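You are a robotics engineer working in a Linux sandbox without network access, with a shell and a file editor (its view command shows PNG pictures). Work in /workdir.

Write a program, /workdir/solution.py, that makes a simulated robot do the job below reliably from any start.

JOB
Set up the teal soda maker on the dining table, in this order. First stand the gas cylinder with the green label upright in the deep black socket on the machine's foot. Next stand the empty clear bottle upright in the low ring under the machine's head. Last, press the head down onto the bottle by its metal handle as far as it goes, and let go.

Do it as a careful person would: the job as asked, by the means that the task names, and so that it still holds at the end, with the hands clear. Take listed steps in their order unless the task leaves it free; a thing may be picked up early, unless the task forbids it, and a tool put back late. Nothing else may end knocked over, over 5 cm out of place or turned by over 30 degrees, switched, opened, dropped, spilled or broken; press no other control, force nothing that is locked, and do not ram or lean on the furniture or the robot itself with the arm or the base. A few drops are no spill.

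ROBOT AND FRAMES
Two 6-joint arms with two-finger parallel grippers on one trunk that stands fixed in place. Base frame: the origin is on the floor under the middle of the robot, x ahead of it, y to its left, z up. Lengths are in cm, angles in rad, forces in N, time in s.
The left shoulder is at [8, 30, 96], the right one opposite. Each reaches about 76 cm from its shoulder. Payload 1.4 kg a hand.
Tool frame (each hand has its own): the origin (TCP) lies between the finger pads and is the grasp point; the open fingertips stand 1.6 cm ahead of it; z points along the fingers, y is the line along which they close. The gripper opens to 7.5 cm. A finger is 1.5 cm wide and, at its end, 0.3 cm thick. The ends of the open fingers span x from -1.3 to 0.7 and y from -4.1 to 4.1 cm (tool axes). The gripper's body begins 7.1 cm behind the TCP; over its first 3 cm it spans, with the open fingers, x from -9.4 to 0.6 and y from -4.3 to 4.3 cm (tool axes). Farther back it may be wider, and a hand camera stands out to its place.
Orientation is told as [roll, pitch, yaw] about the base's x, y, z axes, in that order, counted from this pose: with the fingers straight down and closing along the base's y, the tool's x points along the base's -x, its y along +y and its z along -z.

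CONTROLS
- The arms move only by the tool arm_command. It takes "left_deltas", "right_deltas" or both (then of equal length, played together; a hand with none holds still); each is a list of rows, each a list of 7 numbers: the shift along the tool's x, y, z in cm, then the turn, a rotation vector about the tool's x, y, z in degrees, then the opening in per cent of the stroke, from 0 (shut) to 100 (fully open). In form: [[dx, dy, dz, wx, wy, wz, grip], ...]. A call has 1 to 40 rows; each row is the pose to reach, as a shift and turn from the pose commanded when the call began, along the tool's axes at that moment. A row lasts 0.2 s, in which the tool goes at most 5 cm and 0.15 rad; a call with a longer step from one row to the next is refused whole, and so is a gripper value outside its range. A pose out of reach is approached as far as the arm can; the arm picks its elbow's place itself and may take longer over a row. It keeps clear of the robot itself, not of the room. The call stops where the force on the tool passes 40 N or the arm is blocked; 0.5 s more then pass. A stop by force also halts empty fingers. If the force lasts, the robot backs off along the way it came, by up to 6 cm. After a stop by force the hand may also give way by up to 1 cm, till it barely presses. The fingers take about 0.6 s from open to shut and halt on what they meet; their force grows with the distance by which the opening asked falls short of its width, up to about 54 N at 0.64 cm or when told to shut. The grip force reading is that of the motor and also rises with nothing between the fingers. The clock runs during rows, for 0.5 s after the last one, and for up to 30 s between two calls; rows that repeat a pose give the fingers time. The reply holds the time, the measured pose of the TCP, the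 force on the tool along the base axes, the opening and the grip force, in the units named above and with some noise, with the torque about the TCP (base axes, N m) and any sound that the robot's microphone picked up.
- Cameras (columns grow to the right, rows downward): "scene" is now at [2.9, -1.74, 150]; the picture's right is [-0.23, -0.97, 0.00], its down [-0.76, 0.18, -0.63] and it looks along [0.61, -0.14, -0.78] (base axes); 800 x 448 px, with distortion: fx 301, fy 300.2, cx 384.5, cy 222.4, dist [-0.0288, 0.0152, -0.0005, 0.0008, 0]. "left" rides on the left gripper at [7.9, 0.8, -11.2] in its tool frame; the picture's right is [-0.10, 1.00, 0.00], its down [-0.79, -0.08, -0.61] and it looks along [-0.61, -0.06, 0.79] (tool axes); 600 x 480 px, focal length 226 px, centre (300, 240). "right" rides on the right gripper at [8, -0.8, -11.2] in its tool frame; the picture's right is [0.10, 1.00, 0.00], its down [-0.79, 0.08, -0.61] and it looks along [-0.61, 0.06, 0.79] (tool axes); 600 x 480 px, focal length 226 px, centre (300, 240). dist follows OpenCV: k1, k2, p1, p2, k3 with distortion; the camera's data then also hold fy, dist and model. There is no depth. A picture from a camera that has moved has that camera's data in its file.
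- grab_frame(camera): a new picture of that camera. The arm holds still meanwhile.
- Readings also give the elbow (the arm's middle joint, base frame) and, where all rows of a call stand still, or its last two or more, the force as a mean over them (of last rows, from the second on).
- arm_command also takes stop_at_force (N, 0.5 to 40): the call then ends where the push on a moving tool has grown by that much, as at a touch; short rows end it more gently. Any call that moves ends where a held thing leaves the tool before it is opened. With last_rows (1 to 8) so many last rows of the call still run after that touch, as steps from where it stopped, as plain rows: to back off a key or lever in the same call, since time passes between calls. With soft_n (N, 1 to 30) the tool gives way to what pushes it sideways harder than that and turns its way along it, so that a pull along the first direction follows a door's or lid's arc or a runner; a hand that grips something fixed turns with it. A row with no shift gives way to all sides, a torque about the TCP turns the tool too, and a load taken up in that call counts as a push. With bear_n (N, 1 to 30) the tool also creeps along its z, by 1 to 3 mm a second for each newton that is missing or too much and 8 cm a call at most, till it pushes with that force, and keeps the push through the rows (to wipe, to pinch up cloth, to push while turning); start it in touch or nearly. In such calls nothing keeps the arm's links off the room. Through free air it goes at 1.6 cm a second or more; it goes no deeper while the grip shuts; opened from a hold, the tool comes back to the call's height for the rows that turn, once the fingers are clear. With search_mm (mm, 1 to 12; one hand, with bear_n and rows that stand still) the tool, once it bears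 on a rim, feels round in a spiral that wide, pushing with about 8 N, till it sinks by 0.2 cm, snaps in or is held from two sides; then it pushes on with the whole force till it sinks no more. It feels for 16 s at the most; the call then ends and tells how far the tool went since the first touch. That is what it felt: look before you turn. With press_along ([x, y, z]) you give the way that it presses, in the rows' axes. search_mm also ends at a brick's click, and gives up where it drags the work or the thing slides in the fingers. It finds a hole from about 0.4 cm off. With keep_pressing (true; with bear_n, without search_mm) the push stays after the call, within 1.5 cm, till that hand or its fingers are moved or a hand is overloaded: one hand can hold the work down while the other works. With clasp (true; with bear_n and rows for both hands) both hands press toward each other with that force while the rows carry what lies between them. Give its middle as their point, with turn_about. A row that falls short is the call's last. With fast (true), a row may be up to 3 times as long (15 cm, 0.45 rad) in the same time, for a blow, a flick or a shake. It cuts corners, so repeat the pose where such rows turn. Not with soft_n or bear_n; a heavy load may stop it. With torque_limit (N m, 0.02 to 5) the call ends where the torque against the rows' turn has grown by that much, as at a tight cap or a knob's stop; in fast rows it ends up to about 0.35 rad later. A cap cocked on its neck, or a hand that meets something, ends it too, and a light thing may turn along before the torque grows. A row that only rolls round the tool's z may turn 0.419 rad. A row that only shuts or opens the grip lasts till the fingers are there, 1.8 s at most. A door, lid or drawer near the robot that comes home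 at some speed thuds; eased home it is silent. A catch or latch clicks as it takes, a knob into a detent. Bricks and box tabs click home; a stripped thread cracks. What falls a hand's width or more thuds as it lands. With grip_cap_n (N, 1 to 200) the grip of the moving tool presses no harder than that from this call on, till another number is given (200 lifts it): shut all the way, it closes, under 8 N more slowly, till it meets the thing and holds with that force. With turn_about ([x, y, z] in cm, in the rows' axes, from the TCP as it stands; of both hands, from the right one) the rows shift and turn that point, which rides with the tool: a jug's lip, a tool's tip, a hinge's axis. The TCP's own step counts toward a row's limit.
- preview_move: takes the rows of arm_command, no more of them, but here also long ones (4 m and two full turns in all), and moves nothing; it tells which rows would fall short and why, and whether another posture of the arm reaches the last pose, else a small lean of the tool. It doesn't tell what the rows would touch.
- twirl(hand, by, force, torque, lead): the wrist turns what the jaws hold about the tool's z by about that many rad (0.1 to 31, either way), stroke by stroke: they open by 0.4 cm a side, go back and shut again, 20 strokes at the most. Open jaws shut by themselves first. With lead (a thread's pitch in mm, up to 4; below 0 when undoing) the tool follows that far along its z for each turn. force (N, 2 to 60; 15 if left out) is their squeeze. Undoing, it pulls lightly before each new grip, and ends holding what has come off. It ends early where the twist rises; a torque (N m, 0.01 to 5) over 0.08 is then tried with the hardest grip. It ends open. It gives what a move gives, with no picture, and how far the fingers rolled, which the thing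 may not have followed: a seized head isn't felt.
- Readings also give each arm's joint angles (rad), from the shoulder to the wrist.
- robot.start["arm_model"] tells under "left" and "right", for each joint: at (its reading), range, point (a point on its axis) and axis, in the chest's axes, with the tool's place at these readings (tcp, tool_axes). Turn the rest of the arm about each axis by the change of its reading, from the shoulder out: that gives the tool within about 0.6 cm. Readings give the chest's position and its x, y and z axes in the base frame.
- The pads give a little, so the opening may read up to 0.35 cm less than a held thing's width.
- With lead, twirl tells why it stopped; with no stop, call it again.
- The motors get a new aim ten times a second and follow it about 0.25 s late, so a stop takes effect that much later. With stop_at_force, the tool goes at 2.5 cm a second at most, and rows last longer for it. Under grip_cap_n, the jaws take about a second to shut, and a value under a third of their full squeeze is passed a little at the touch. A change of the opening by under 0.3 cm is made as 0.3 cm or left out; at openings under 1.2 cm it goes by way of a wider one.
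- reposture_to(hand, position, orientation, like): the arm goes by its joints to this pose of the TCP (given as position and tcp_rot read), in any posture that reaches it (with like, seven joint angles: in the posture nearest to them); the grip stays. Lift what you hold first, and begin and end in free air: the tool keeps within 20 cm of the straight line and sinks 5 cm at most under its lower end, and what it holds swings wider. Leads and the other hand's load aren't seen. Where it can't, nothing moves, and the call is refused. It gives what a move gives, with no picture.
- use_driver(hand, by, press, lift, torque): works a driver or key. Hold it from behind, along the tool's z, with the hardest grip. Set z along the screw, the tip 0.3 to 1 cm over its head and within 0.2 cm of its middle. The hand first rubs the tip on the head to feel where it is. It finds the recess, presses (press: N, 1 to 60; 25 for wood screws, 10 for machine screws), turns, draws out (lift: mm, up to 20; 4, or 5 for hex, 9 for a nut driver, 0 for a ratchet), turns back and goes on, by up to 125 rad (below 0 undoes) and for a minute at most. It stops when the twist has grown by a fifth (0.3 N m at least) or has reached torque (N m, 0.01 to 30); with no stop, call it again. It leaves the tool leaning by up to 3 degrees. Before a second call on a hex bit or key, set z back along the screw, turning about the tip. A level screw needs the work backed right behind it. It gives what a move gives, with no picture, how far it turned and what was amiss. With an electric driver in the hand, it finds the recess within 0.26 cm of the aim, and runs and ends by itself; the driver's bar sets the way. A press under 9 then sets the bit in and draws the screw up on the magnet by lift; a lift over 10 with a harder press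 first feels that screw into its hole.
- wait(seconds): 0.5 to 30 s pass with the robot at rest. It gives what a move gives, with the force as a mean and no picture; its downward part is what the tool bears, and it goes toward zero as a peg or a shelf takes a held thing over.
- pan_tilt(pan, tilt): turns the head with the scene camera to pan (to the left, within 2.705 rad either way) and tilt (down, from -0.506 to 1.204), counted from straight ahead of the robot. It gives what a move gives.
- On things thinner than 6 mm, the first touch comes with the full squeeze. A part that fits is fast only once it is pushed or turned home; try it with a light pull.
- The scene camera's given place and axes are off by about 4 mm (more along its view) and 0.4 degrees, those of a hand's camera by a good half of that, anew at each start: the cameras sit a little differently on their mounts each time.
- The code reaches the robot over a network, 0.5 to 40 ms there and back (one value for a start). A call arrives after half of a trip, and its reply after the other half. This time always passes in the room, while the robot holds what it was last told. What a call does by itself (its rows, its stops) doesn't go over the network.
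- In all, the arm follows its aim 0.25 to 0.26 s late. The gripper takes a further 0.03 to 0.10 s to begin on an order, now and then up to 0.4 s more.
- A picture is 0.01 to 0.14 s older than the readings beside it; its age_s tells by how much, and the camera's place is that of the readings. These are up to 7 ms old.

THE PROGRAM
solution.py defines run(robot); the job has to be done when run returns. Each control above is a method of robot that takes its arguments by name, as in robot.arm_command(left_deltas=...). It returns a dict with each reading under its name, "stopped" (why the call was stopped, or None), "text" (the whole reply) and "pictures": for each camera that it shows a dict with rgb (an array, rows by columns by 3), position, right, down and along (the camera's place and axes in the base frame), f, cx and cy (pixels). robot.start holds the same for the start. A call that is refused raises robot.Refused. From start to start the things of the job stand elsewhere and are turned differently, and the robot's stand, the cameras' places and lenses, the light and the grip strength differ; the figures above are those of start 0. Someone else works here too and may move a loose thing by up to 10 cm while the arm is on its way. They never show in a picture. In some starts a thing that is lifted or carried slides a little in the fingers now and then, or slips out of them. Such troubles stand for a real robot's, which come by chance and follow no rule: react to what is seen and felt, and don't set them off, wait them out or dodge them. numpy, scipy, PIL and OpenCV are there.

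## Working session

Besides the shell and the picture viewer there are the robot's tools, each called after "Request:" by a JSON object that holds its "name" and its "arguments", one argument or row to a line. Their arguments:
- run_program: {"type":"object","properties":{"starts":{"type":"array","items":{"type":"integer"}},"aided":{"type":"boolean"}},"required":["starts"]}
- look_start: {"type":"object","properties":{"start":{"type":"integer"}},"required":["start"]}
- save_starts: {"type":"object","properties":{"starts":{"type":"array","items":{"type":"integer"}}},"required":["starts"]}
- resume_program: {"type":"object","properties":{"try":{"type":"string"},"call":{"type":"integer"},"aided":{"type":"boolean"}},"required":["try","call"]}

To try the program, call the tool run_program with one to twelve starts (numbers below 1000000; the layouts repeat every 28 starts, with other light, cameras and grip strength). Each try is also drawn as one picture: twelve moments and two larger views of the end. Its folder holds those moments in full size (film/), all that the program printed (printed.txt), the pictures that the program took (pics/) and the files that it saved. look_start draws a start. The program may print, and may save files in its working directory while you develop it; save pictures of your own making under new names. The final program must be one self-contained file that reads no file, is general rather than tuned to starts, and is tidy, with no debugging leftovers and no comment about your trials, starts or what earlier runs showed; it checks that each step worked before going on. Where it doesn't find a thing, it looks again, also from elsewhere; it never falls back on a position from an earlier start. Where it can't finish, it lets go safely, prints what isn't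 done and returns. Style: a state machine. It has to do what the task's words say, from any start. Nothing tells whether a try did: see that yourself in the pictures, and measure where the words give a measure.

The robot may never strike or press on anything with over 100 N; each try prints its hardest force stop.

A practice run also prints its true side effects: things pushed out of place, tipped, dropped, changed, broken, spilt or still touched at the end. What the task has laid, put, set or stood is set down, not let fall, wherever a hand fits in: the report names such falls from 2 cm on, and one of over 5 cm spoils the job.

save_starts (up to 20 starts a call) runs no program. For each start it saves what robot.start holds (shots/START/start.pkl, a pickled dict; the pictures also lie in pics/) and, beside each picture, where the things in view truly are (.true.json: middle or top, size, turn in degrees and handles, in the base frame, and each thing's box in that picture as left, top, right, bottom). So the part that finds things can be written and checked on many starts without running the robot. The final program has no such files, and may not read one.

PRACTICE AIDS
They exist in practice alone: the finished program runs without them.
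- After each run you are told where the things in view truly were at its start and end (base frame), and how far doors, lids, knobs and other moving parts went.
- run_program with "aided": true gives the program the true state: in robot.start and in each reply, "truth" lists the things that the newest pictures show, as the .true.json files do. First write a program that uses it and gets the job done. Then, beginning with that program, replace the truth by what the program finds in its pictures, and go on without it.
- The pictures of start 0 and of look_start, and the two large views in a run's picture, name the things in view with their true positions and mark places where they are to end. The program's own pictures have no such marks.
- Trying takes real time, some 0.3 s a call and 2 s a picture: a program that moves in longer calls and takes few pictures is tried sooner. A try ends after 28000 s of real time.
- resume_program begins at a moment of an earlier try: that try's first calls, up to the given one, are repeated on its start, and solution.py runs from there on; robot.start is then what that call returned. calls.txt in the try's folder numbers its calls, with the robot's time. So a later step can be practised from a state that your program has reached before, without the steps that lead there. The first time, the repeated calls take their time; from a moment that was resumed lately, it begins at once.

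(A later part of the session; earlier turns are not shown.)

```bash
cd /workdir/dev && ls && wc -l p*.py hook.py && cat build.sh && cat p1_geometry.py p2_*.py
```

```text
an1.py
an2.py
an3.py
an4.py
ba.pkl
ba.py
build.sh
data.py
dbg.py
ed.py
ex1.py
ex2.py
ex3.py
hook.py
kin.py
lg
mont.py
mv.py
p1_geometry.py
p2_shapes.py
p3_vision.py
p4_world.py
p5_plan.py
p6_arm.py
p7_job.py
rp.py
sol.py
st.py
t1.py
t2.py
t3.py
t4.py
t5.py
t6.py
t7.py
vis0.py
  195 p1_geometry.py
  221 p2_shapes.py
  221 p3_vision.py
  270 p4_world.py
  293 p5_plan.py
  109 p6_arm.py
  362 p7_job.py
   70 hook.py
 1741 total
cd /workdir/dev && cat p[0-9]_*.py > sol.py
case "$1" in dev) cat sol.py hook.py > ../solution.py;; final) cp sol.py ../solution.py;; esac
"""Sets up the soda maker: gas cylinder into its socket, bottle into its ring, head down.

The outlines of the machine, the cylinder and the bottle are fitted to the pictures. One
Kalman filter holds their poses together with the errors of the arms and cameras. A state
machine (Job) chooses the next step from what is seen and checks each step afterwards.
Lengths are in cm, angles in rad, forces in N.
"""
import collections
import itertools
import math

import cv2
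import numpy as np
from scipy.spatial.transform import Rotation

DEG = math.pi / 180
UP = np.array([0.0, 0.0, 1.0])
SIDES = ("left", "right")


class Setback(Exception):
    """A step did not work as planned."""


# ------------------------------------------------------------------ geometry

FINGERS_DOWN = np.diag([-1.0, 1.0, -1.0])
FINGERS_AHEAD = np.array([[0.0, 0.0, 1.0], [0.0, 1.0, 0.0], [-1.0, 0.0, 0.0]])


def norm(v):
    return np.linalg.norm(v, axis=-1)


def unit(v):
    return v / (norm(v)[..., None] + 1e-12)


def dot(a, b):
    return (a * b).sum(-1)


def wrap(angle):
    return (angle + math.pi) % (2 * math.pi) - math.pi


def compass(heading):
    """Level unit vector(s) along a heading."""
    return np.stack([np.cos(heading), np.sin(heading), np.zeros_like(heading)], -1)


def rot(vector):
    return cv2.Rodrigues(np.array(vector, float))[0]


def frame(origin=(0, 0, 0), axes=np.eye(3)):
    T = np.eye(4)
    T[:3, :3], T[:3, 3] = axes, origin
    return T


def inverse(T):
    return frame(-T[:3, :3].T @ T[:3, 3], T[:3, :3].T)


def apply(T, points):
    return np.asarray(points) @ T[:3, :3].T + T[:3, 3]


def from_twist(twist):
    """Frame of a shift and a rotation vector."""
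    return frame(twist[:3], rot(twist[3:]))


def to_twist(T):
    return np.r_[T[:3, 3], Rotation.from_matrix(T[:3, :3]).as_rotvec()]


def pose_axes(poses):
    """Tool axes of hand poses. A pose is (x, y, z, heading, roll, dip of the fingers)."""
    return Rotation.from_euler("ZXY", poses[..., 3:]).as_matrix() @ FINGERS_AHEAD


def from_pose(pose):
    return frame(pose[:3], pose_axes(pose))


def to_pose(T):
    return np.r_[T[:3, 3], Rotation.from_matrix(T[:3, :3] @ FINGERS_AHEAD.T).as_euler("ZXY")]


def shifted(pose, shift):
    return np.concatenate([pose[..., :3] + shift, pose[..., 3:]], -1)


def backed(pose, distance):
    """The pose drawn back level, against its heading."""
    return shifted(pose, -distance * compass(pose[..., 3]))


def pose_gap(a, b):
    """Distance between poses, with turns counted as travel of the wrist."""
    return norm((a - b) * [1, 1, 1, 20, 20, 20])


def line(a, b, step):
    """Poses from just after a up to b."""
    return a + np.linspace(0, 1, int(pose_gap(a, b) / step) + 2)[1:, None] * (b - a)


def plan_distance(points, low, high, radius):
    """Distance from a box with rounded corners, as seen from above (below 0: inside)."""
    dx, dy = (np.maximum(low[i] - points[..., i], points[..., i] - high[i]) + radius
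              for i in (0, 1))
    return corner_distance(dx, dy) - radius


def box_distance(points, low, high, radius):
    return corner_distance(plan_distance(points, low, high, radius),
                           np.maximum(low[2] - points[..., 2], points[..., 2] - high[2]))


def corner_distance(a, b):
    return np.where((a > 0) & (b > 0), np.sqrt(a * a + b * b), np.maximum(a, b))


# ---------------------------------------------------------------- kinematics

HUB = {"left": np.array([6.0, 30.0, 96.0]), "right": np.array([6.0, -30.0, 96.0])}
SHOULDER_OUT, UPPER_ARM, WRIST_LINK = 2.0, 26.4, 7.4
FOREARM, STRAIGHT_ELBOW = math.hypot(24.5, 6.0), math.atan2(6.0, 24.5)
WRIST_TO_TCP = np.array([4.4, 0.0, 16.63])
JOINT_LOW = np.array([-2.58, -1.535, 0.035, -1.535, -1.535, -2.059])
JOINT_HIGH = np.array([2.58, 2.059, 3.054, 1.535, 1.535, 2.059])
JOINT_STIFFNESS = np.array([8000.0, 8000.0, 8000.0, 900.0, 900.0, 900.0])


def arm_points(side, q):
    """Shoulder, elbow and the two wrist joints, for one set of joint angles or many."""
    out = compass(q[..., 0])
    points = [HUB[side] + SHOULDER_OUT * out]
    for length, lean in ((UPPER_ARM, q[..., 1]),
                         (FOREARM, q[..., 1] + q[..., 2] - STRAIGHT_ELBOW),
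                         (WRIST_LINK, q[..., 1] + q[..., 2] + q[..., 3])):
        points.append(points[-1] + length * (np.sin(lean)[..., None] * out
                                             + np.cos(lean)[..., None] * UP))
    return np.stack(points, -2)


def forward(side, q):
    axes = (rot([0, 0, q[0]]) @ rot([0, q[1] + q[2] + q[3] - math.pi / 2, 0])
            @ rot([0, 0, q[4]]) @ rot([q[5], 0, 0]) @ FINGERS_AHEAD)
    return frame(arm_points(side, q)[3] + axes @ WRIST_TO_TCP, axes)


def joints_for(side, position, axes):
    """Joint angles for tool poses, and the reach left over (below 0: out of reach)."""
    wrist = position - axes @ WRIST_TO_TCP - HUB[side]
    yaw = np.arctan2(wrist[..., 1], wrist[..., 0])
    out, across = compass(yaw), compass(yaw + math.pi / 2)
    pitch = np.arctan2(-axes[..., 2, 2], dot(out, axes[..., 2]))
    swing = np.arcsin(np.clip(dot(across, axes[..., 2]), -1, 1))
    roll = np.arctan2(dot(across, axes[..., 0]), dot(across, axes[..., 1]))
    r = dot(wrist, out) - SHOULDER_OUT - WRIST_LINK * np.cos(pitch)
    z = wrist[..., 2] + WRIST_LINK * np.sin(pitch)
    span = np.hypot(r, z)
    bend = np.arccos(np.clip((span ** 2 - UPPER_ARM ** 2 - FOREARM ** 2)
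                             / (2 * UPPER_ARM * FOREARM), -1, 1))
    shoulder = np.arctan2(r, z) - np.arctan2(FOREARM * np.sin(bend),
                                             UPPER_ARM + FOREARM * np.cos(bend))
    elbow = bend + STRAIGHT_ELBOW
    q = np.stack([yaw, shoulder, elbow, pitch + math.pi / 2 - shoulder - elbow, swing, roll], -1)
    return q, UPPER_ARM + FOREARM - span


def sag(side, q, position, axes):
    """How far each joint gives under one newton of weight at the TCP."""
    points = arm_points(side, q)
    across = compass(q[..., 0] + math.pi / 2)
    swing = np.cross(unit(points[..., 3, :] - points[..., 2, :]), across)
    hinges = np.stack([0 * across + UP, across, across, across, swing, axes[..., 2]], -2)
    levers = position[..., None, :] - points[..., [0, 0, 1, 2, 3, 3], :]
    return np.cross(levers, hinges)[..., 2] / JOINT_STIFFNESS


def sag_at(side, q):
    T = forward(side, q)
    return sag(side, q, T[:3, 3], T[:3, :3])


def read_tool(reply, side):
    axes = Rotation.from_euler("xyz", reply[side + "_tcp_rot"]).as_matrix() @ FINGERS_DOWN
    return frame(reply[side + "_position"], axes)


# -------------------------------------------------------------------- shapes

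TEAL_EDGE, BLACK_EDGE, LABEL_EDGE, LABEL_RIM, METAL_EDGE, CLEAR_EDGE = range(6)
FULL_OPENING = 7.5
FINGER_UNDERSIDE = 0.4


def hand_balls(opening):
    """Balls (x, y, z, radius) that fill the hand and its camera, in the tool frame."""
    finger = [(0, 0.1, 1.3, 0.3), (-0.3, 0.35, -0.3, 0.55), (-0.2, 0.8, -2.4, 0.85),
              (-0.3, 1.2, -4.6, 1.1), (-0.3, 1.2, -6.3, 1.1), (-2.6, 0.3, -2.2, 0.7),
              (-4.0, 0.8, -5.2, 1.3)]
    balls = [(x, s * (opening / 2 + y), z, r) for s in (-1, 1) for x, y, z, r in finger]
    balls += [(x, y, -8.6, 1.5) for x in (-0.8, -4.4, -8.0) for y in (-2.9, 0.0, 2.9)]
    balls += [(-4.4, 0, -12.0, 3.3), (-8.3, 0, -10.5, 2.2), (8.3, 0, -11.8, 2.6),
              (3.5, 0, -13.5, 1.4)]
    return np.array(balls)


def arm_balls(side, q, position, axes, opening):
    """Centres and radii of balls that fill an arm and its hand, for many poses at once."""
    shoulder, elbow, pitch, wrist = np.moveaxis(arm_points(side, q), -2, 0)
    across = compass(q[..., 0] + math.pi / 2)
    forearm = unit(pitch - elbow)
    knuckle = elbow + 5.8 * np.cross(forearm, across) + 1.4 * forearm
    motor = wrist + 6.5 * np.cross(unit(wrist - pitch), across)
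    links = [(wrist, 3.8), (motor, 3.9), (pitch, 4.2), (elbow, 5.5), (knuckle, 5.0)]
    links += [(knuckle + k * (pitch - knuckle), 3.4) for k in (0.25, 0.45, 0.63, 0.8)]
    links += [(shoulder + k * (elbow - shoulder), 3.8) for k in (0.4, 0.58, 0.76)]
    hand = hand_balls(opening)
    centres = np.concatenate([position[..., None, :] + hand[:, :3] @ np.swapaxes(axes, -1, -2),
                              np.stack([c for c, _ in links], -2)], -2)
    return centres, np.r_[hand[:, 3], [r for _, r in links]]


def hand_hulls(opening):
    """Corners of the convex parts that a hand's camera sees of its own hand."""
    finger = [(0.7, 0, 1.7), (-0.6, 0, 1.7), (0.7, 0.4, 1.7), (0.9, 2.6, -4.5), (0.9, 2.6, -7.1),
              (0.9, 0, -7.1), (-5.5, 0, -4.2), (-5.5, 2.3, -7.1)]
    hulls = [[(x, s * (opening / 2 + y), z) for x, y, z in finger] for s in (-1, 1)]
    hulls.append(list(itertools.product((1.7, -9.4), (-4.3, 4.3), (-7.1, -13.0))))
    return [np.array(h, float) for h in hulls]


def crease_outline(eye, points, tangents, face_a, face_b):
    """Outward normals of creases as seen from the eye, and which creases are an outline."""
    normals = unit(np.cross(tangents, points - eye))
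    normals *= np.sign(dot(normals, face_a + face_b))[:, None]
    return normals, dot(face_a, points - eye) * dot(face_b, points - eye) < 0


class Holder:
    """A round socket on the machine's foot. A vessel comes in `entry` above its floor."""

    def __init__(self, x, inner, outer, depth, entry):
        self.floor = np.array([x, 0.0, 2.2])
        self.inner, self.outer, self.depth, self.entry = inner, outer, depth, entry


SOCKET = Holder(-8.2, inner=3.4, outer=3.9, depth=2.3, entry=3.2)
RING = Holder(7.5, inner=4.5, outer=5.0, depth=0.7, entry=1.25)


class Machine:
    """The soda maker. Its x runs from the socket to the ring, its y out of the open front."""

    name = "machine"
    FIXED = [((-13.55, -6.55, 0.35), (13.55, 6.55, 2.2), 0.92),
             ((-2.95, -6.05, 1.0), (1.97, -0.05, 47.5), 0.85),
             ((-12.73, -6.05, 1.0), (12.33, -4.57, 26.42), 0.6)]
    HEAD = [((-11.42, 0.2, 40.9), (10.94, 3.28, 44.65), 0.55),
            ((-10.87, -2.9, 40.9), (9.87, 1.2, 44.65), 0.55)]
    FITTINGS = [((-5.3, 3.0, 42.1), (4.3, 7.7, 43.5), 1.0),
                ((7.2, -0.3, 29.1), (7.8, 0.3, 41.0), 0.3),
                ((-10.0, -2.0, 40.0), (9.5, 2.5, 45.5), 2.0)]
    HANDLE_TOP = np.array([-0.5, 7.0, 43.5])
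    NOZZLE_TIP = 29.1
    STROKE = 12.6

    def __init__(self):
        self.slide = 0.0

    def teal_boxes(self):
        return ([(np.array(a), np.array(b), r) for a, b, r in self.FIXED]
                + [(a - self.slide * UP, b - self.slide * UP, r) for a, b, r in self.HEAD])

    def boxes(self):
        """All solid parts, the handle first."""
        boxes = [(a - self.slide * UP, b - self.slide * UP, r) for a, b, r in self.FITTINGS]
        boxes += [(h.floor - [h.outer, h.outer, 0], h.floor + [h.outer, h.outer, h.depth], h.outer)
                  for h in (SOCKET, RING)]
        return boxes + self.teal_boxes()

    def distance(self, points):
        return np.min([box_distance(points, *box) for box in self.boxes()], 0)

    def first_hit(self, eye, points):
        """Where sight lines first meet the machine (1 is at the point), and if it is teal there."""
        d = points - eye + 1e-9
        nearest = np.full(len(points), np.inf)
        for low, high, radius in self.teal_boxes():
            t0, t1 = (low + 0.3 * radius - eye) / d, (high - 0.3 * radius - eye) / d
            enter, leave = np.minimum(t0, t1).max(1), np.maximum(t0, t1).min(1)
            nearest = np.where((enter < leave) & (enter > 0), np.minimum(nearest, enter), nearest)
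        teal = np.isfinite(nearest)
        for holder in (SOCKET, RING):
            t = (holder.floor[2] + np.linspace(0, holder.depth, 14) - eye[2]) / d[:, 2:]
            r = norm((eye - holder.floor)[:2] + t[..., None] * d[:, None, :2])
            t = np.where((r > holder.inner) & (r < holder.outer) & (t > 0), t, np.inf).min(1)
            teal &= nearest < t
            nearest = np.minimum(nearest, t)
        return nearest, teal

    def hides(self, eye, points):
        return self.first_hit(eye, points)[0] < 0.99

    def outline(self, eye, focal):
        """Points, outward normals and kinds of the edges that the eye sees."""
        rows, e = [], np.eye(3)
        for low, high, radius in self.teal_boxes():
            middle, half = (low + high) / 2, (high - low) / 2 - radius
            for i, sa, sb in itertools.product(range(3), (-1, 1), (-1, 1)):
                a, b = sa * e[i - 1], sb * e[i - 2]
                rows += [(*(middle + half * (a + b + k * e[i])), *e[i], *a, *b, radius, TEAL_EDGE)
                         for k in np.linspace(-1, 1, int(half[i] * 2.6) + 3)[1:-1]]
        for holder, sa, sb in itertools.product((SOCKET, RING), (-1, 1), (-1, 1)):
            centre = holder.floor + (sb > 0) * holder.depth * UP
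            radius = holder.outer if sa > 0 else holder.inner
            rows += [(*(centre + radius * d), -d[1], d[0], 0, *(sa * d), *(sb * UP), 0, BLACK_EDGE)
                     for d in compass(np.arange(32) * math.pi / 16)]
        rows = np.array(rows)
        normals, seen = crease_outline(eye, *np.split(rows[:, :12], 4, 1))
        normals, rows = normals[seen], rows[seen]
        points, kinds = rows[:, :3] + normals * rows[:, 12:13], rows[:, 13].astype(int)
        beyond, on_teal = self.first_hit(
            eye, points + normals * (3 * norm(points - eye) / focal)[:, None])
        within, in_teal = self.first_hit(eye, points - 0.1 * normals)
        seen = np.where(kinds == TEAL_EDGE, np.isinf(beyond),
                        on_teal & (beyond > 0.95) & np.isfinite(within) & ~in_teal)
        return points[seen], normals[seen], kinds[seen]


class Vessel:
    """A thing that is round about its z axis, with its origin in the middle of its base."""

    def __init__(self, name, profile, edge, holder, grasp_height, loose, squeeze, weight,
                 label=None):
        self.name, self.edge, self.holder, self.label = name, edge, holder, label
        self.heights, self.radii = np.array(profile, float).T
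        self.height, self.radius = self.heights[-1], self.radii.max()
        self.grasp_height, self.loose = grasp_height, loose
        self.squeeze, self.weight = squeeze, weight
        self.grasp_width = 2 * self.radius_at(grasp_height)

    def radius_at(self, z):
        return np.interp(z, self.heights, self.radii, left=0, right=0)

    def balls(self):
        z = np.linspace(self.radius, self.height - self.radii[-1], 9)
        return z[:, None] * UP, np.minimum(self.radius_at(z), self.height - z)

    def distance(self, points):
        z = np.clip(points[..., 2], 0, self.height)
        side, end = norm(points[..., :2]) - self.radius_at(z), np.abs(points[..., 2] - z)
        return np.where(end > 0, np.hypot(np.maximum(side, 0), end), side)

    def crossed(self, eye, points, limit=np.inf):
        """Whether sight lines pass through the thing before `limit` times the point's distance."""
        d = unit(points - eye)
        t = (d @ (self.height / 2 * UP - eye))[:, None] + np.linspace(-13, 13, 80)
        p = eye + t[..., None] * d[:, None]
        inside = norm(p[..., :2]) < self.radius_at(p[..., 2])
        return (inside & (t > 0) & (t < limit * norm(points - eye)[:, None])).any(1)

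    def hides(self, eye, points):
        return self.crossed(eye, points, 1.0) & (self.edge != CLEAR_EDGE)

    def outline(self, eye, focal):
        """Points, outward normals and kinds of the edges that the eye sees."""
        slopes = np.diff(self.radii) / np.diff(self.heights)
        z = np.tile(np.arange(0.25, self.height, 0.4), 2)
        r, slope = self.radius_at(z), slopes[np.searchsorted(self.heights, z) - 1]
        cos = (r - slope * (z - eye[2])) / norm(eye[:2])
        out = compass(math.atan2(eye[1], eye[0])
                      + np.repeat([-1, 1], len(z) // 2) * np.arccos(np.clip(cos, -1, 1)))
        real = np.abs(cos) < 1
        points = [(r[:, None] * out + z[:, None] * UP)[real]]
        normals = [unit(out - slope[:, None] * UP)[real]]
        for i in (0, 1, len(self.heights) - 1):
            out = compass(np.arange(0, 2 * math.pi, 0.4 / self.radii[i]))
            faces = [0 * out - UP] + [unit(out - s * UP) for s in slopes] + [0 * out + UP]
            rim = self.radii[i] * out + self.heights[i] * UP
            n, real = crease_outline(eye, rim, np.cross(UP, out), faces[i], faces[i + 1])
            points.append(rim[real])
            normals.append(n[real])
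        points, normals = np.concatenate(points), np.concatenate(normals)
        outer = ~self.crossed(eye, points + 0.05 * normals)
        points, normals = points[outer], normals[outer]
        kinds = np.full(len(points), self.edge)
        if self.label:
            kinds[(points[:, 2] > self.label[0]) & (points[:, 2] < self.label[1])] = LABEL_EDGE
            out = compass(np.arange(0, 2 * math.pi, 0.12))
            for height, way in zip(self.label, (-1, 1)):
                rim = self.radius * out + height * UP
                facing = dot(out, unit(eye - rim)) > 0.3
                n = unit(np.cross(np.cross(UP, out), rim - eye))[facing]
                points = np.r_[points, rim[facing]]
                normals = np.r_[normals, n * np.sign(n[:, 2:] * way)]
                kinds = np.r_[kinds, np.full(len(n), LABEL_RIM)]
        return points, normals, kinds


CYLINDER = Vessel("gas cylinder", [(0, 2.8), (0.3, 3.0), (18.5, 3.0), (20.4, 2.6), (21.8, 1.85),
                                   (22.6, 0.9), (25.0, 0.9)],
                  METAL_EDGE, SOCKET, grasp_height=16.0, loose=7.3, squeeze=200, weight=9.3,
                  label=(4.0, 16.0))
BOTTLE = Vessel("bottle", [(0, 3.55), (0.7, 3.95), (16.5, 3.95), (22.3, 1.85), (25.0, 1.85)],
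                CLEAR_EDGE, RING, grasp_height=23.2, loose=6.0, squeeze=35, weight=1.3)
VESSELS = (CYLINDER, BOTTLE)
```

```bash
cd /workdir/dev && cat p3_*.py p4_*.py
```

```text
# -------------------------------------------------------------------- vision

def tealness(rgb):
    return (rgb[..., 1] - rgb[..., 0]) / (rgb[..., 1] + rgb[..., 0] + 20)


def greenness(rgb):
    return (2 * rgb[..., 1] - rgb[..., 0] - rgb[..., 2]) / (rgb.sum(-1) + 30)


def coolness(rgb):
    return (rgb[..., 1] + rgb[..., 2] - 2 * rgb[..., 0]) / (rgb.sum(-1) + 30)


def ramp(value, low, high):
    return np.clip((value - low) / (high - low), 0, 1)


def sample(image, pixels):
    """The image's values at fractional pixels, given in an array of any shape."""
    flat = np.clip(pixels.reshape(-1, 2), -1e4, 1e4).astype(np.float32)
    grid = np.r_[flat, np.zeros((1000 - len(flat) % 1000, 2), np.float32)].reshape(-1, 1000, 2)
    values = cv2.remap(image, grid, None, cv2.INTER_LINEAR, borderMode=cv2.BORDER_REPLICATE)
    tail = image.shape[2:]
    return values.reshape((-1,) + tail)[:len(flat)].reshape(pixels.shape[:-1] + tail)


class View:
    """A picture with its lens, its camera's frame as read, and a mask of its usable pixels."""

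    def __init__(self, camera, picture):
        self.camera = camera
        self.rgb = cv2.GaussianBlur(np.asarray(picture["rgb"], np.float32), (0, 0), 0.7)
        u, _, vt = np.linalg.svd(np.array([picture[k] for k in ("right", "down", "along")]).T)
        self.read = frame(picture["position"], u @ vt)
        self.focal = np.array([picture["f"], picture.get("fy", picture["f"])])
        self.centre = np.array([picture["cx"], picture["cy"]]) - 0.5
        self.distortion = picture.get("dist")
        self.usable = np.zeros(self.rgb.shape[:2], np.float32)
        self.usable[3:-3, 3:-3] = 1

    def pixels(self, points):
        """Pixels of points that are given in the camera's frame."""
        p = np.where(points[..., 2:] > 1, points[..., :2] / np.maximum(points[..., 2:], 1), 5.0)
        if self.distortion is not None:
            k1, k2, p1, p2, k3 = self.distortion
            x, y, r2 = p[..., 0], p[..., 1], dot(p, p)
            gain = 1 + r2 * (k1 + r2 * (k2 + r2 * k3))
            p = np.stack([x * gain + 2 * p1 * x * y + p2 * (r2 + 2 * x * x),
                          y * gain + p1 * (r2 + 2 * y * y) + 2 * p2 * x * y], -1)
        return p * self.focal + self.centre

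    def without(self, bodies, margin):
        """The usable pixels, less convex bodies whose corners are given in the camera's frame."""
        mask = self.usable.copy()
        for corners in bodies:
            hull = cv2.convexHull(self.pixels(corners).astype(np.int32))
            cv2.fillConvexPoly(mask, hull, 0)
            cv2.polylines(mask, [hull], True, 0, 2 * margin)
        return mask

    def edge_candidates(self, pixels, normals, kinds, span):
        """Offsets and strengths (0 to 1) of the fitting edges along each normal."""
        steps = np.arange(-span - 4, span + 5.0)
        line = pixels[:, None] + steps[:, None] * normals[:, None]
        tangents = (normals[:, ::-1] * [-1, 1])[:, None]
        strips = np.array([sample(self.rgb, line + k * tangents) for k in (-3, -1.5, 0, 1.5, 3)])
        mean = strips.mean(0)

        def at(k):
            return mean[:, 4 + k:len(steps) - 4 + k]

        inner, outer = (at(-2) + at(-3) + at(-4)) / 3, (at(2) + at(3)) / 2
        change = at(1) - at(-1)
        size = norm(change)
        slant = norm(strips[3] + strips[4] - strips[0] - strips[1])[:, 4:-4] / 4.5
        aligned = size ** 2 / (size ** 2 + (8 if span < 10 else 3) * slant ** 2 + 1e-6)
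        green = ramp(greenness(inner) - greenness(outer), 0.04, 0.15)
        teal = ramp(tealness(inner) + greenness(inner) - tealness(outer) - greenness(outer),
                    0.01, 0.09)
        by_kind = {
            TEAL_EDGE: (0.25 + 0.75 * teal) * size / (size + 12),
            BLACK_EDGE: (change[..., 1] > 0) * size / (size + 10),
            LABEL_EDGE: (0.45 + 0.55 * green) * size / (size + 8),
            LABEL_RIM: green * size / (size + 8),
            METAL_EDGE: 0.7 * size / (size + 12),
            CLEAR_EDGE: ((0.55 + 0.45 * ramp(coolness(inner) - coolness(outer), 0.0, 0.06))
                         * size / (size + 6)),
        }
        strength = np.choose(kinds[:, None], [by_kind[k] for k in sorted(by_kind)])
        strength *= aligned * (sample(self.usable, line[:, 4:-4]) > 0.99)
        before, here, after = size[:, :-2], size[:, 1:-1], size[:, 2:]
        strength = strength[:, 1:-1] * ((here > before) & (here >= after))
        offsets = steps[5:-5] + np.clip(
            0.5 * (before - after) / np.minimum(before - 2 * here + after, -1e-6), -0.5, 0.5)
        best = np.argsort(-strength, 1)[:, :3 + span // 4]
        return np.take_along_axis(offsets, best, 1), np.take_along_axis(strength, best, 1)


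class Fit:
    """The pose of a shape in one picture, as a twist from its expected frame in the camera.

    Two further unknowns widen the outline, in pixels and in cm. `support` tells how well the
    `count` visible outline points lie on edges of the picture.
    """

    TRUST = 0.5

    def __init__(self, view, shape, expected, spread, hidden, rng):
        self.view, self.shape, self.expected, self.hidden = view, shape, expected, hidden
        prior = np.diag([0] * 6 + [0.35 ** 2, 0.04 ** 2])
        prior[:6, :6] = spread
        self.stiffness = np.linalg.inv(prior)
        self.twist, self.spread = np.zeros(8), prior
        self.support, self.count, self.score = 0.0, 0, 0.0
        tries = rng.standard_normal((120, 8)) @ np.linalg.cholesky(prior).T
        tries *= np.linspace(0, 1.6, len(tries))[:, None]
        for scale, most in ((1.0, 44), (0.15, 8), (0.0, 4)):
            if not self.improve(scale * tries[::1 if scale == 1 else 6], most):
                break

    def visible_outline(self):
        """Pixels, normals and kinds of the outline, and its motion with the unknowns."""
        T = self.expected @ from_twist(self.twist[:6])
        eye = inverse(T)[:3, 3]
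        points, normals, kinds = self.shape.outline(eye, self.view.focal[0])
        pixels = self.view.pixels(apply(T, points))
        seen = (sample(self.view.usable, pixels) > 0.99) & ~self.hidden(apply(T, points))
        points, normals, kinds, pixels = points[seen], normals[seen], kinds[seen], pixels[seen]
        tangents = unit(np.cross(normals, points - eye))
        along, out = (100 * (self.view.pixels(apply(T, points + d / 100)) - pixels)
                      for d in (tangents, normals))
        out -= unit(along) * dot(unit(along), out)[:, None]
        scale = norm(out)[:, None]
        motion = np.c_[scale * normals, scale * np.cross(points, normals), scale ** 0, scale]
        return pixels, unit(out), kinds, motion

    def improve(self, tries, most):
        """Lets each try climb to the nearest match with the edges and blends the best ones."""
        pixels, normals, kinds, motion = self.visible_outline()
        self.count, self.support = len(pixels), 0.0
        if self.count < 12:
            return False
        span = int(np.clip(2.6 * np.percentile((tries @ motion.T).std(0), 80) + 4, 4, most))
        offsets, strengths = self.view.edge_candidates(pixels, normals, kinds, span)
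        finest = 0.8 + 0.035 * motion[:, 7]
        for blur in np.geomspace(max(span / 4, 1), 0.7, 14):
            width = np.maximum(blur, finest)
            miss = offsets - (tries @ motion.T)[..., None]
            match = strengths * np.exp(-0.5 * (miss / width[:, None]) ** 2)
            miss = np.take_along_axis(miss, match.argmax(2)[..., None], 2)[..., 0]
            match = match.max(2)
            weights = self.TRUST * match / width ** 2
            normal = (weights[:, None] * motion.T) @ motion + self.stiffness
            pull = (weights * miss) @ motion - (self.twist + tries) @ self.stiffness
            tries = tries + np.linalg.solve(normal, pull[..., None])[..., 0]
        ends = self.twist + tries
        scores = self.TRUST * match.sum(1) - 0.5 * dot(ends @ self.stiffness, ends)
        best = scores.argmax()
        odds = np.exp(scores - scores[best])
        apart = ends - ends[best]
        self.twist = ends[best]
        self.spread = np.linalg.inv(normal[best]) + (odds * apart.T) @ apart / odds.sum()
        self.support, self.score = match[best].mean(), scores[best]
        return True


def best_apart(scores, places, count, distance):
    """Indices of the highest scores whose places lie some way apart."""
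    scores, chosen = scores.copy(), []
    for _ in range(count):
        chosen.append(scores.argmax())
        scores[norm(places - places[chosen[-1]]) < distance] = -np.inf
    return chosen


def table_grid(step, height):
    x, y = np.meshgrid(np.arange(14, 100, step), np.arange(-65, 66, step))
    return np.c_[x.ravel(), y.ravel(), np.full(x.size, height)]


def machine_guesses(view, camera, machine, table):
    """Frames on the table at which the machine would cover the most teal of the picture."""
    teal = cv2.GaussianBlur(tealness(view.rgb) * (greenness(view.rgb) > 0.04), (0, 0), 2.5)
    teal = (teal - cv2.GaussianBlur(teal, (0, 0), 40)) * view.usable
    inside = np.array([(x, y, 1.5) for x in (-12, -4, 4, 12) for y in (-5, 5)]
                      + [(x, -5.3, z) for x in (-11, -6, 6, 11) for z in (9, 17, 25)]
                      + [(-0.5, -3, z) for z in (12, 22, 30, 35, 40, 46)]
                      + [(x, y, 43 - machine.slide) for x in (-10, -5, 4, 9) for y in (-1.5, 2)])
    places, headings = table_grid(1.5, table), np.arange(-180, 180, 7.5) * DEG
    to_camera = inverse(camera)
    scores = np.array([
        sample(teal, view.pixels(apply(to_camera, places[:, None] + inside @ rot(h * UP).T)))
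        .mean(1) for h in headings])
    poses = np.concatenate([np.c_[places, np.tile(12 * compass(h), (len(places), 1))]
                            for h in headings])
    return [frame(poses[i, :3], rot(headings[i // len(places)] * UP))
            for i in best_apart(scores.ravel(), poses, 5, 5.0)]


def vessel_guesses(view, camera, vessel, table, lying, mask):
    """Frames on the table at which the vessel's colour stands out from what is beside it."""
    colour = cv2.GaussianBlur((greenness if vessel.label else coolness)(view.rgb), (0, 0), 1.5)
    heights = np.array([4.5, 5.5, 14, 15] if vessel.label else [1, 4, 7, 10, 13, 16, 19])
    places = table_grid(1.5 if lying else 1.0, table + lying * vessel.radius)
    stances = ([rot(h * DEG * UP) @ rot([0, math.pi / 2, 0]) for h in range(0, 360, 12)]
               if lying else [np.eye(3)])
    to_camera, scores = inverse(camera), []
    for axes in stances:
        middle = places[:, None] + heights[:, None] * axes[:, 2]
        aside = unit(np.cross(middle - camera[:3, 3], axes[:, 2]))
        aside *= vessel.radius_at(heights)[:, None]
        pixels = [view.pixels(apply(to_camera, middle + k * aside)) for k in (-1.4, -.5, .5, 1.4)]
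        a, b, c, d = (sample(colour, p) for p in pixels)
        step = np.clip(np.minimum(b - a, c - d), -0.1, 0.4 if vessel.label else 0.2)
        scores.append((step * sample(mask, pixels[1]) * sample(mask, pixels[2])).mean(1))
    ends = np.concatenate([np.c_[places, places + 10 * axes[:, 2]] for axes in stances])
    return [frame(ends[i, :3], stances[i // len(places)])
            for i in best_apart(np.ravel(scores), ends, 10 if lying else 6, 5.0)]


# ------------------------------------------------------- what is known of the scene

TABLE_HEIGHT = 76.0
ARM_ERRORS = {
    "zero": np.array([1, 1, 1, 3, 3, 3]) * DEG,
    "gain": np.full(6, 0.4 * DEG),
    "flex": np.array([0.01, 0.12, 0.12, 0.1, 0.1, 0.1]),
    "play": np.array([0.1, 0.1, 0.15, 0.3, 0.35, 0.35]) * DEG,
    "base": np.array([1, 1, 0.6, 0.3 * DEG, 0.3 * DEG, 0.1 * DEG]),
    "tool": np.array([0.25, 0.25, 0.25, 0.3 * DEG, 0.3 * DEG, 0.1 * DEG]),
    "lens": np.array([0.13, 0.13, 0.2, 0.17 * DEG, 0.17 * DEG, 0.17 * DEG]),
}
SCENE_LENS = np.array([0.25, 0.25, 0.4, 0.27 * DEG, 0.27 * DEG, 0.27 * DEG])
PICTURE_NOISE = np.array([0.04, 0.04, 0.04, 0.1 * DEG, 0.1 * DEG, 0.15 * DEG])
GOOD_SUPPORT = {"machine": 0.33, "gas cylinder": 0.36, "bottle": 0.3}
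SHOVE = np.array([1, 1, 0, 0, 0, 3 * DEG])
ROLL_AWAY = np.array([0, 1, 1, 5 * DEG, 0, 0])
SLIDE = np.array([0.1, 0.02, 0.6, 0.3 * DEG, 2.0 * DEG, 0])


class World:
    """A Kalman filter over the things' poses and the errors of the arms and cameras.

    A thing's frame is its parent's (the table or a hand), then its `mount`, then the filter's
    twist, and then a step down its axis by `pivot`.
    """

    def __init__(self):
        self.machine = Machine()
        self.rng = np.random.default_rng(0)
        sigmas = {(side, name): s for side in SIDES for name, s in ARM_ERRORS.items()}
        sigmas.update({("scene", "lens"): SCENE_LENS, "table": np.array([0.5])})
        sigmas.update({thing: np.zeros(6) for thing in (self.machine, *VESSELS)})
        ends = np.cumsum([len(s) for s in sigmas.values()])
        self.part = {k: slice(end - len(s), end) for (k, s), end in zip(sigmas.items(), ends)}
        self.x = np.zeros(ends[-1])
        self.P = np.diag(np.concatenate(list(sigmas.values())) ** 2)
        self.parent, self.mount, self.pivot = {}, {}, {}
        self.joints, self.opening, self.read = {}, {}, {}
        self.load = dict.fromkeys(SIDES, 0.0)
        self.give = {side: np.zeros(6) for side in SIDES}

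    def take_readings(self, reply):
        for side in SIDES:
            T = self.read[side] = read_tool(reply, side)
            q = joints_for(side, T[:3, 3], T[:3, :3])[0]
            if side in self.joints:
                keep = math.exp(-norm(q - self.joints[side]) / 0.8)
                self.loosen((side, "play"), ARM_ERRORS["play"] * math.sqrt(1 - keep ** 2), keep)
            self.joints[side], self.opening[side] = q, reply[side + "_grip_width"]
            self.give[side] = sag_at(side, q) * self.load[side]

    def loosen(self, key, sigmas, keep=1.0):
        """Keeps a share of what is known of one part of the state and adds doubt to it."""
        i = self.part[key]
        self.x[i] *= keep
        self.P[i, :] *= keep
        self.P[:, i] *= keep
        self.P[i, i] += np.diag(np.square(sigmas))

    @property
    def table(self):
        return TABLE_HEIGHT + self.x[self.part["table"]][0]

    def tool(self, side, x=None, q=None):
        """The true tool frame at the joint readings q (the present ones if left out)."""
        x = self.x if x is None else x
        q = self.joints[side] if q is None else q
        zero, gain, flex, play, base, tool, _ = (x[self.part[side, k]] for k in ARM_ERRORS)
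        bent = q + zero + play + gain * (q - [0, 0.4, 1.5, 0, 0, 0]) + flex * self.give[side]
        return (frame(HUB[side]) @ from_twist(base) @ frame(-HUB[side])
                @ forward(side, bent) @ from_twist(tool))

    def readings_for(self, side, goal):
        """The joint readings at which the tool is truly at the goal frame."""
        aim = goal
        for _ in range(4):
            q = joints_for(side, aim[:3, 3], aim[:3, :3])[0]
            aim = goal @ inverse(self.tool(side, q=q)) @ forward(side, q)
        return joints_for(side, aim[:3, 3], aim[:3, :3])[0]

    def camera(self, view, x=None):
        x = self.x if x is None else x
        T = view.read @ from_twist(x[self.part[view.camera, "lens"]])
        if view.camera in SIDES:
            T = self.tool(view.camera, x) @ inverse(self.read[view.camera]) @ T
        return T

    def parent_frame(self, parent, x):
        if parent in SIDES:
            return self.tool(parent, x)
        return frame((TABLE_HEIGHT + x[self.part["table"]][0]) * UP)

    def frame_of(self, thing, x=None):
        x = self.x if x is None else x
        return (self.parent_frame(self.parent[thing], x) @ self.mount[thing]
                @ from_twist(x[self.part[thing]]) @ frame(-self.pivot[thing] * UP))

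    def knows(self, thing):
        return thing in self.parent

    def forget(self, thing):
        self.parent.pop(thing, None)

    def standing(self, but=None):
        """The frames of the vessels that no hand holds."""
        return {v: self.frame_of(v) for v in VESSELS
                if self.parent.get(v) == "table" and v is not but}

    def stand_of(self, vessel):
        """Where the vessel's base would be if it hung upright from its grasp point."""
        grasp = vessel.grasp_height * UP
        return apply(self.frame_of(vessel), grasp) - grasp

    def in_hand(self, vessel):
        return inverse(self.tool(self.parent[vessel])) @ self.frame_of(vessel)

    def seated(self, thing):
        """Whether a vessel stands upright on the floor of its holder."""
        if not (thing in VESSELS and self.knows(thing) and self.knows(self.machine)):
            return False
        T = inverse(self.frame_of(self.machine)) @ self.frame_of(thing)
        off = T[:3, 3] - thing.holder.floor
        return bool(norm(off[:2]) < thing.holder.inner - thing.radius + 0.35
                    and abs(off[2]) < 0.3 + 0.3 * thing.holder.depth
                    and norm(T[:2, 2]) < 3 * DEG)

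    def doubt_of(self, side):
        """How uncertain the hand's place is, as seen from the machine."""
        rows = self.sensitivity(lambda x: inverse(self.frame_of(self.machine, x))
                                @ self.tool(side, x))[:3]
        return math.sqrt(np.linalg.eigvalsh(rows @ self.P @ rows.T)[-1])

    def held_by(self, side):
        return next((v for v in VESSELS if self.parent.get(v) == side), None)

    def sensitivity(self, frame_at):
        """How a frame, given as a function of the state, twists with the state."""
        step = 1e-5
        back = inverse(frame_at(self.x))
        D = np.array([back @ frame_at(self.x + step * e) for e in np.eye(len(self.x))])
        return np.c_[D[:, :3, 3], D[:, 2, 1], D[:, 0, 2], D[:, 1, 0]].T / step

    def put(self, thing, T, sigmas):
        """Starts afresh with a thing that rests at the frame T."""
        self.parent[thing], self.pivot[thing] = "table", 0.0
        self.mount[thing] = frame(-self.table * UP) @ T
        self.loosen(thing, sigmas, keep=0.0)

    def attach(self, vessel, side):
        """From now on the vessel rides with a hand. Its y axis is turned to the jaws' line."""
        def in_hand(x):
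            return inverse(self.tool(side, x)) @ self.frame_of(vessel, x)

        hand = inverse(in_hand(self.x))
        grip = frame(hand[2, 3] * UP, rot(math.atan2(-hand[0, 1], hand[1, 1]) * UP))
        change = np.eye(len(self.x))
        change[self.part[vessel]] = self.sensitivity(lambda x: in_hand(x) @ grip)
        self.mount[vessel] = in_hand(self.x) @ grip
        self.parent[vessel], self.pivot[vessel] = side, hand[2, 3]
        self.x[self.part[vessel]] = 0
        self.P = change @ self.P @ change.T
        rows = np.eye(len(self.x))[self.part[vessel]][[1, 3]]
        self.loosen(vessel, [0.15, 0.5, 0.05, 1.5 * DEG, 0.5 * DEG, 0])
        off_centre = np.array([-self.mount[vessel][1, 3], self.mount[vessel][1, 2]])
        self.correct(rows, off_centre, [0.05, 0.3 * DEG])

    def correct(self, rows, surprise, sigmas):
        """The Kalman update for a measurement of `rows` times the state."""
        gain = self.P @ rows.T @ np.linalg.inv(rows @ self.P @ rows.T + np.diag(np.square(sigmas)))
        self.x += gain @ surprise
        self.P -= gain @ rows @ self.P
        self.P = (self.P + self.P.T) / 2

    def balls(self, side):
        T = self.tool(side)
        return arm_balls(side, joints_for(side, T[:3, 3], T[:3, :3])[0], T[:3, 3], T[:3, :3],
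                         self.opening[side])

    def view(self, camera, picture):
        view = View(camera, picture)
        if camera in SIDES:
            to_camera = inverse(self.camera(view)) @ self.tool(camera)
            view.usable = view.without([apply(to_camera, hull)
                                        for hull in hand_hulls(self.opening[camera])], 8)
        return view

    def hidden(self, view, points, but=None):
        """Which points of the base frame an arm or a thing hides from the camera."""
        eye = self.camera(view)[:3, 3]
        hidden = np.zeros(len(points), bool)
        for thing in self.parent:
            if thing is not but:
                back = inverse(self.frame_of(thing))
                hidden |= thing.hides(apply(back, eye), apply(back, points))
        for side in SIDES:
            if side != view.camera:
                centres, radii = self.balls(side)
                along = unit(points - eye) @ (centres - eye).T
                near = norm(centres - eye) ** 2 - along ** 2 < (radii + 0.7) ** 2
                hidden |= (near & (along > 0) & (along < norm(points - eye)[:, None] + 1)).any(1)
        return hidden

    def fit(self, view, thing, doubt=np.zeros(6)):
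        """Fits a thing's outline near its expected pose. Changes nothing."""
        def in_camera(x):
            return inverse(self.camera(view, x)) @ self.frame_of(thing, x)

        rows, camera = self.sensitivity(in_camera), self.camera(view)
        own = rows[:, self.part[thing]] * doubt
        spread = rows @ self.P @ rows.T + own @ own.T + np.diag(PICTURE_NOISE ** 2)
        fit = Fit(view, thing, in_camera(self.x), spread,
                  lambda points: self.hidden(view, apply(camera, points), thing), self.rng)
        fit.rows, fit.doubt, fit.before = rows, doubt, spread
        fit.good = fit.count >= 25 and fit.support >= GOOD_SUPPORT[thing.name]
        return fit

    def accept(self, fit):
        """The Kalman update for a fit."""
        self.loosen(fit.shape, fit.doubt)
        root = np.linalg.cholesky(fit.before)
        white = np.linalg.inv(root)
        shares, axes = np.linalg.eigh(white @ fit.spread[:6, :6] @ white.T)
        gain = self.P @ fit.rows.T @ white.T
        self.x += gain @ white @ fit.twist[:6]
        self.P -= (gain @ axes * (1 - np.clip(shares, 0, 1))) @ (gain @ axes).T

    def follow(self, view, thing, doubt=np.zeros(6), mishap=None):
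        """Fits a thing and takes the fit in. The wider doubt of a `mishap` is used only where
        it explains the picture clearly better."""
        fit = self.fit(view, thing, doubt)
        if mishap is not None:
            wider = self.fit(view, thing, mishap)
            if wider.good and (wider.support - fit.support) * wider.count > 3 + 0.02 * fit.count:
                fit = wider
        if fit.good:
            self.accept(fit)
        return fit

    def search(self, view, thing, lying=False):
        """Looks for a thing all over the table. Returns whether it was found."""
        self.forget(thing)
        if thing is self.machine:
            guesses = machine_guesses(view, self.camera(view), thing, self.table)
        else:
            to_camera = inverse(self.camera(view)) @ self.frame_of(self.machine)
            mask = view.without([apply(to_camera, list(itertools.product(*zip(low, high))))
                                 for low, high, _ in self.machine.teal_boxes()], 1)
            guesses = vessel_guesses(view, self.camera(view), thing, self.table, lying, mask)
        sigmas, found = 1.3 * (ROLL_AWAY if lying else SHOVE), []
        for T in guesses:
            self.put(thing, T, sigmas)
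            fit = self.fit(view, thing)
            if fit.good and fit.count >= 50 and not self.overlaps(thing):
                found.append(((fit.support - 0.25) * fit.count, T, fit))
        self.forget(thing)
        if found:
            _, T, fit = max(found, key=lambda entry: entry[0])
            self.put(thing, T, sigmas)
            self.accept(fit)
        return bool(found)

    def overlaps(self, thing):
        if thing is self.machine:
            return False
        axis = apply(self.frame_of(thing), thing.balls()[0])
        return any(other.distance(apply(inverse(self.frame_of(other)), axis)).min() < 0.5
                   for other in self.parent if other is not thing)
```

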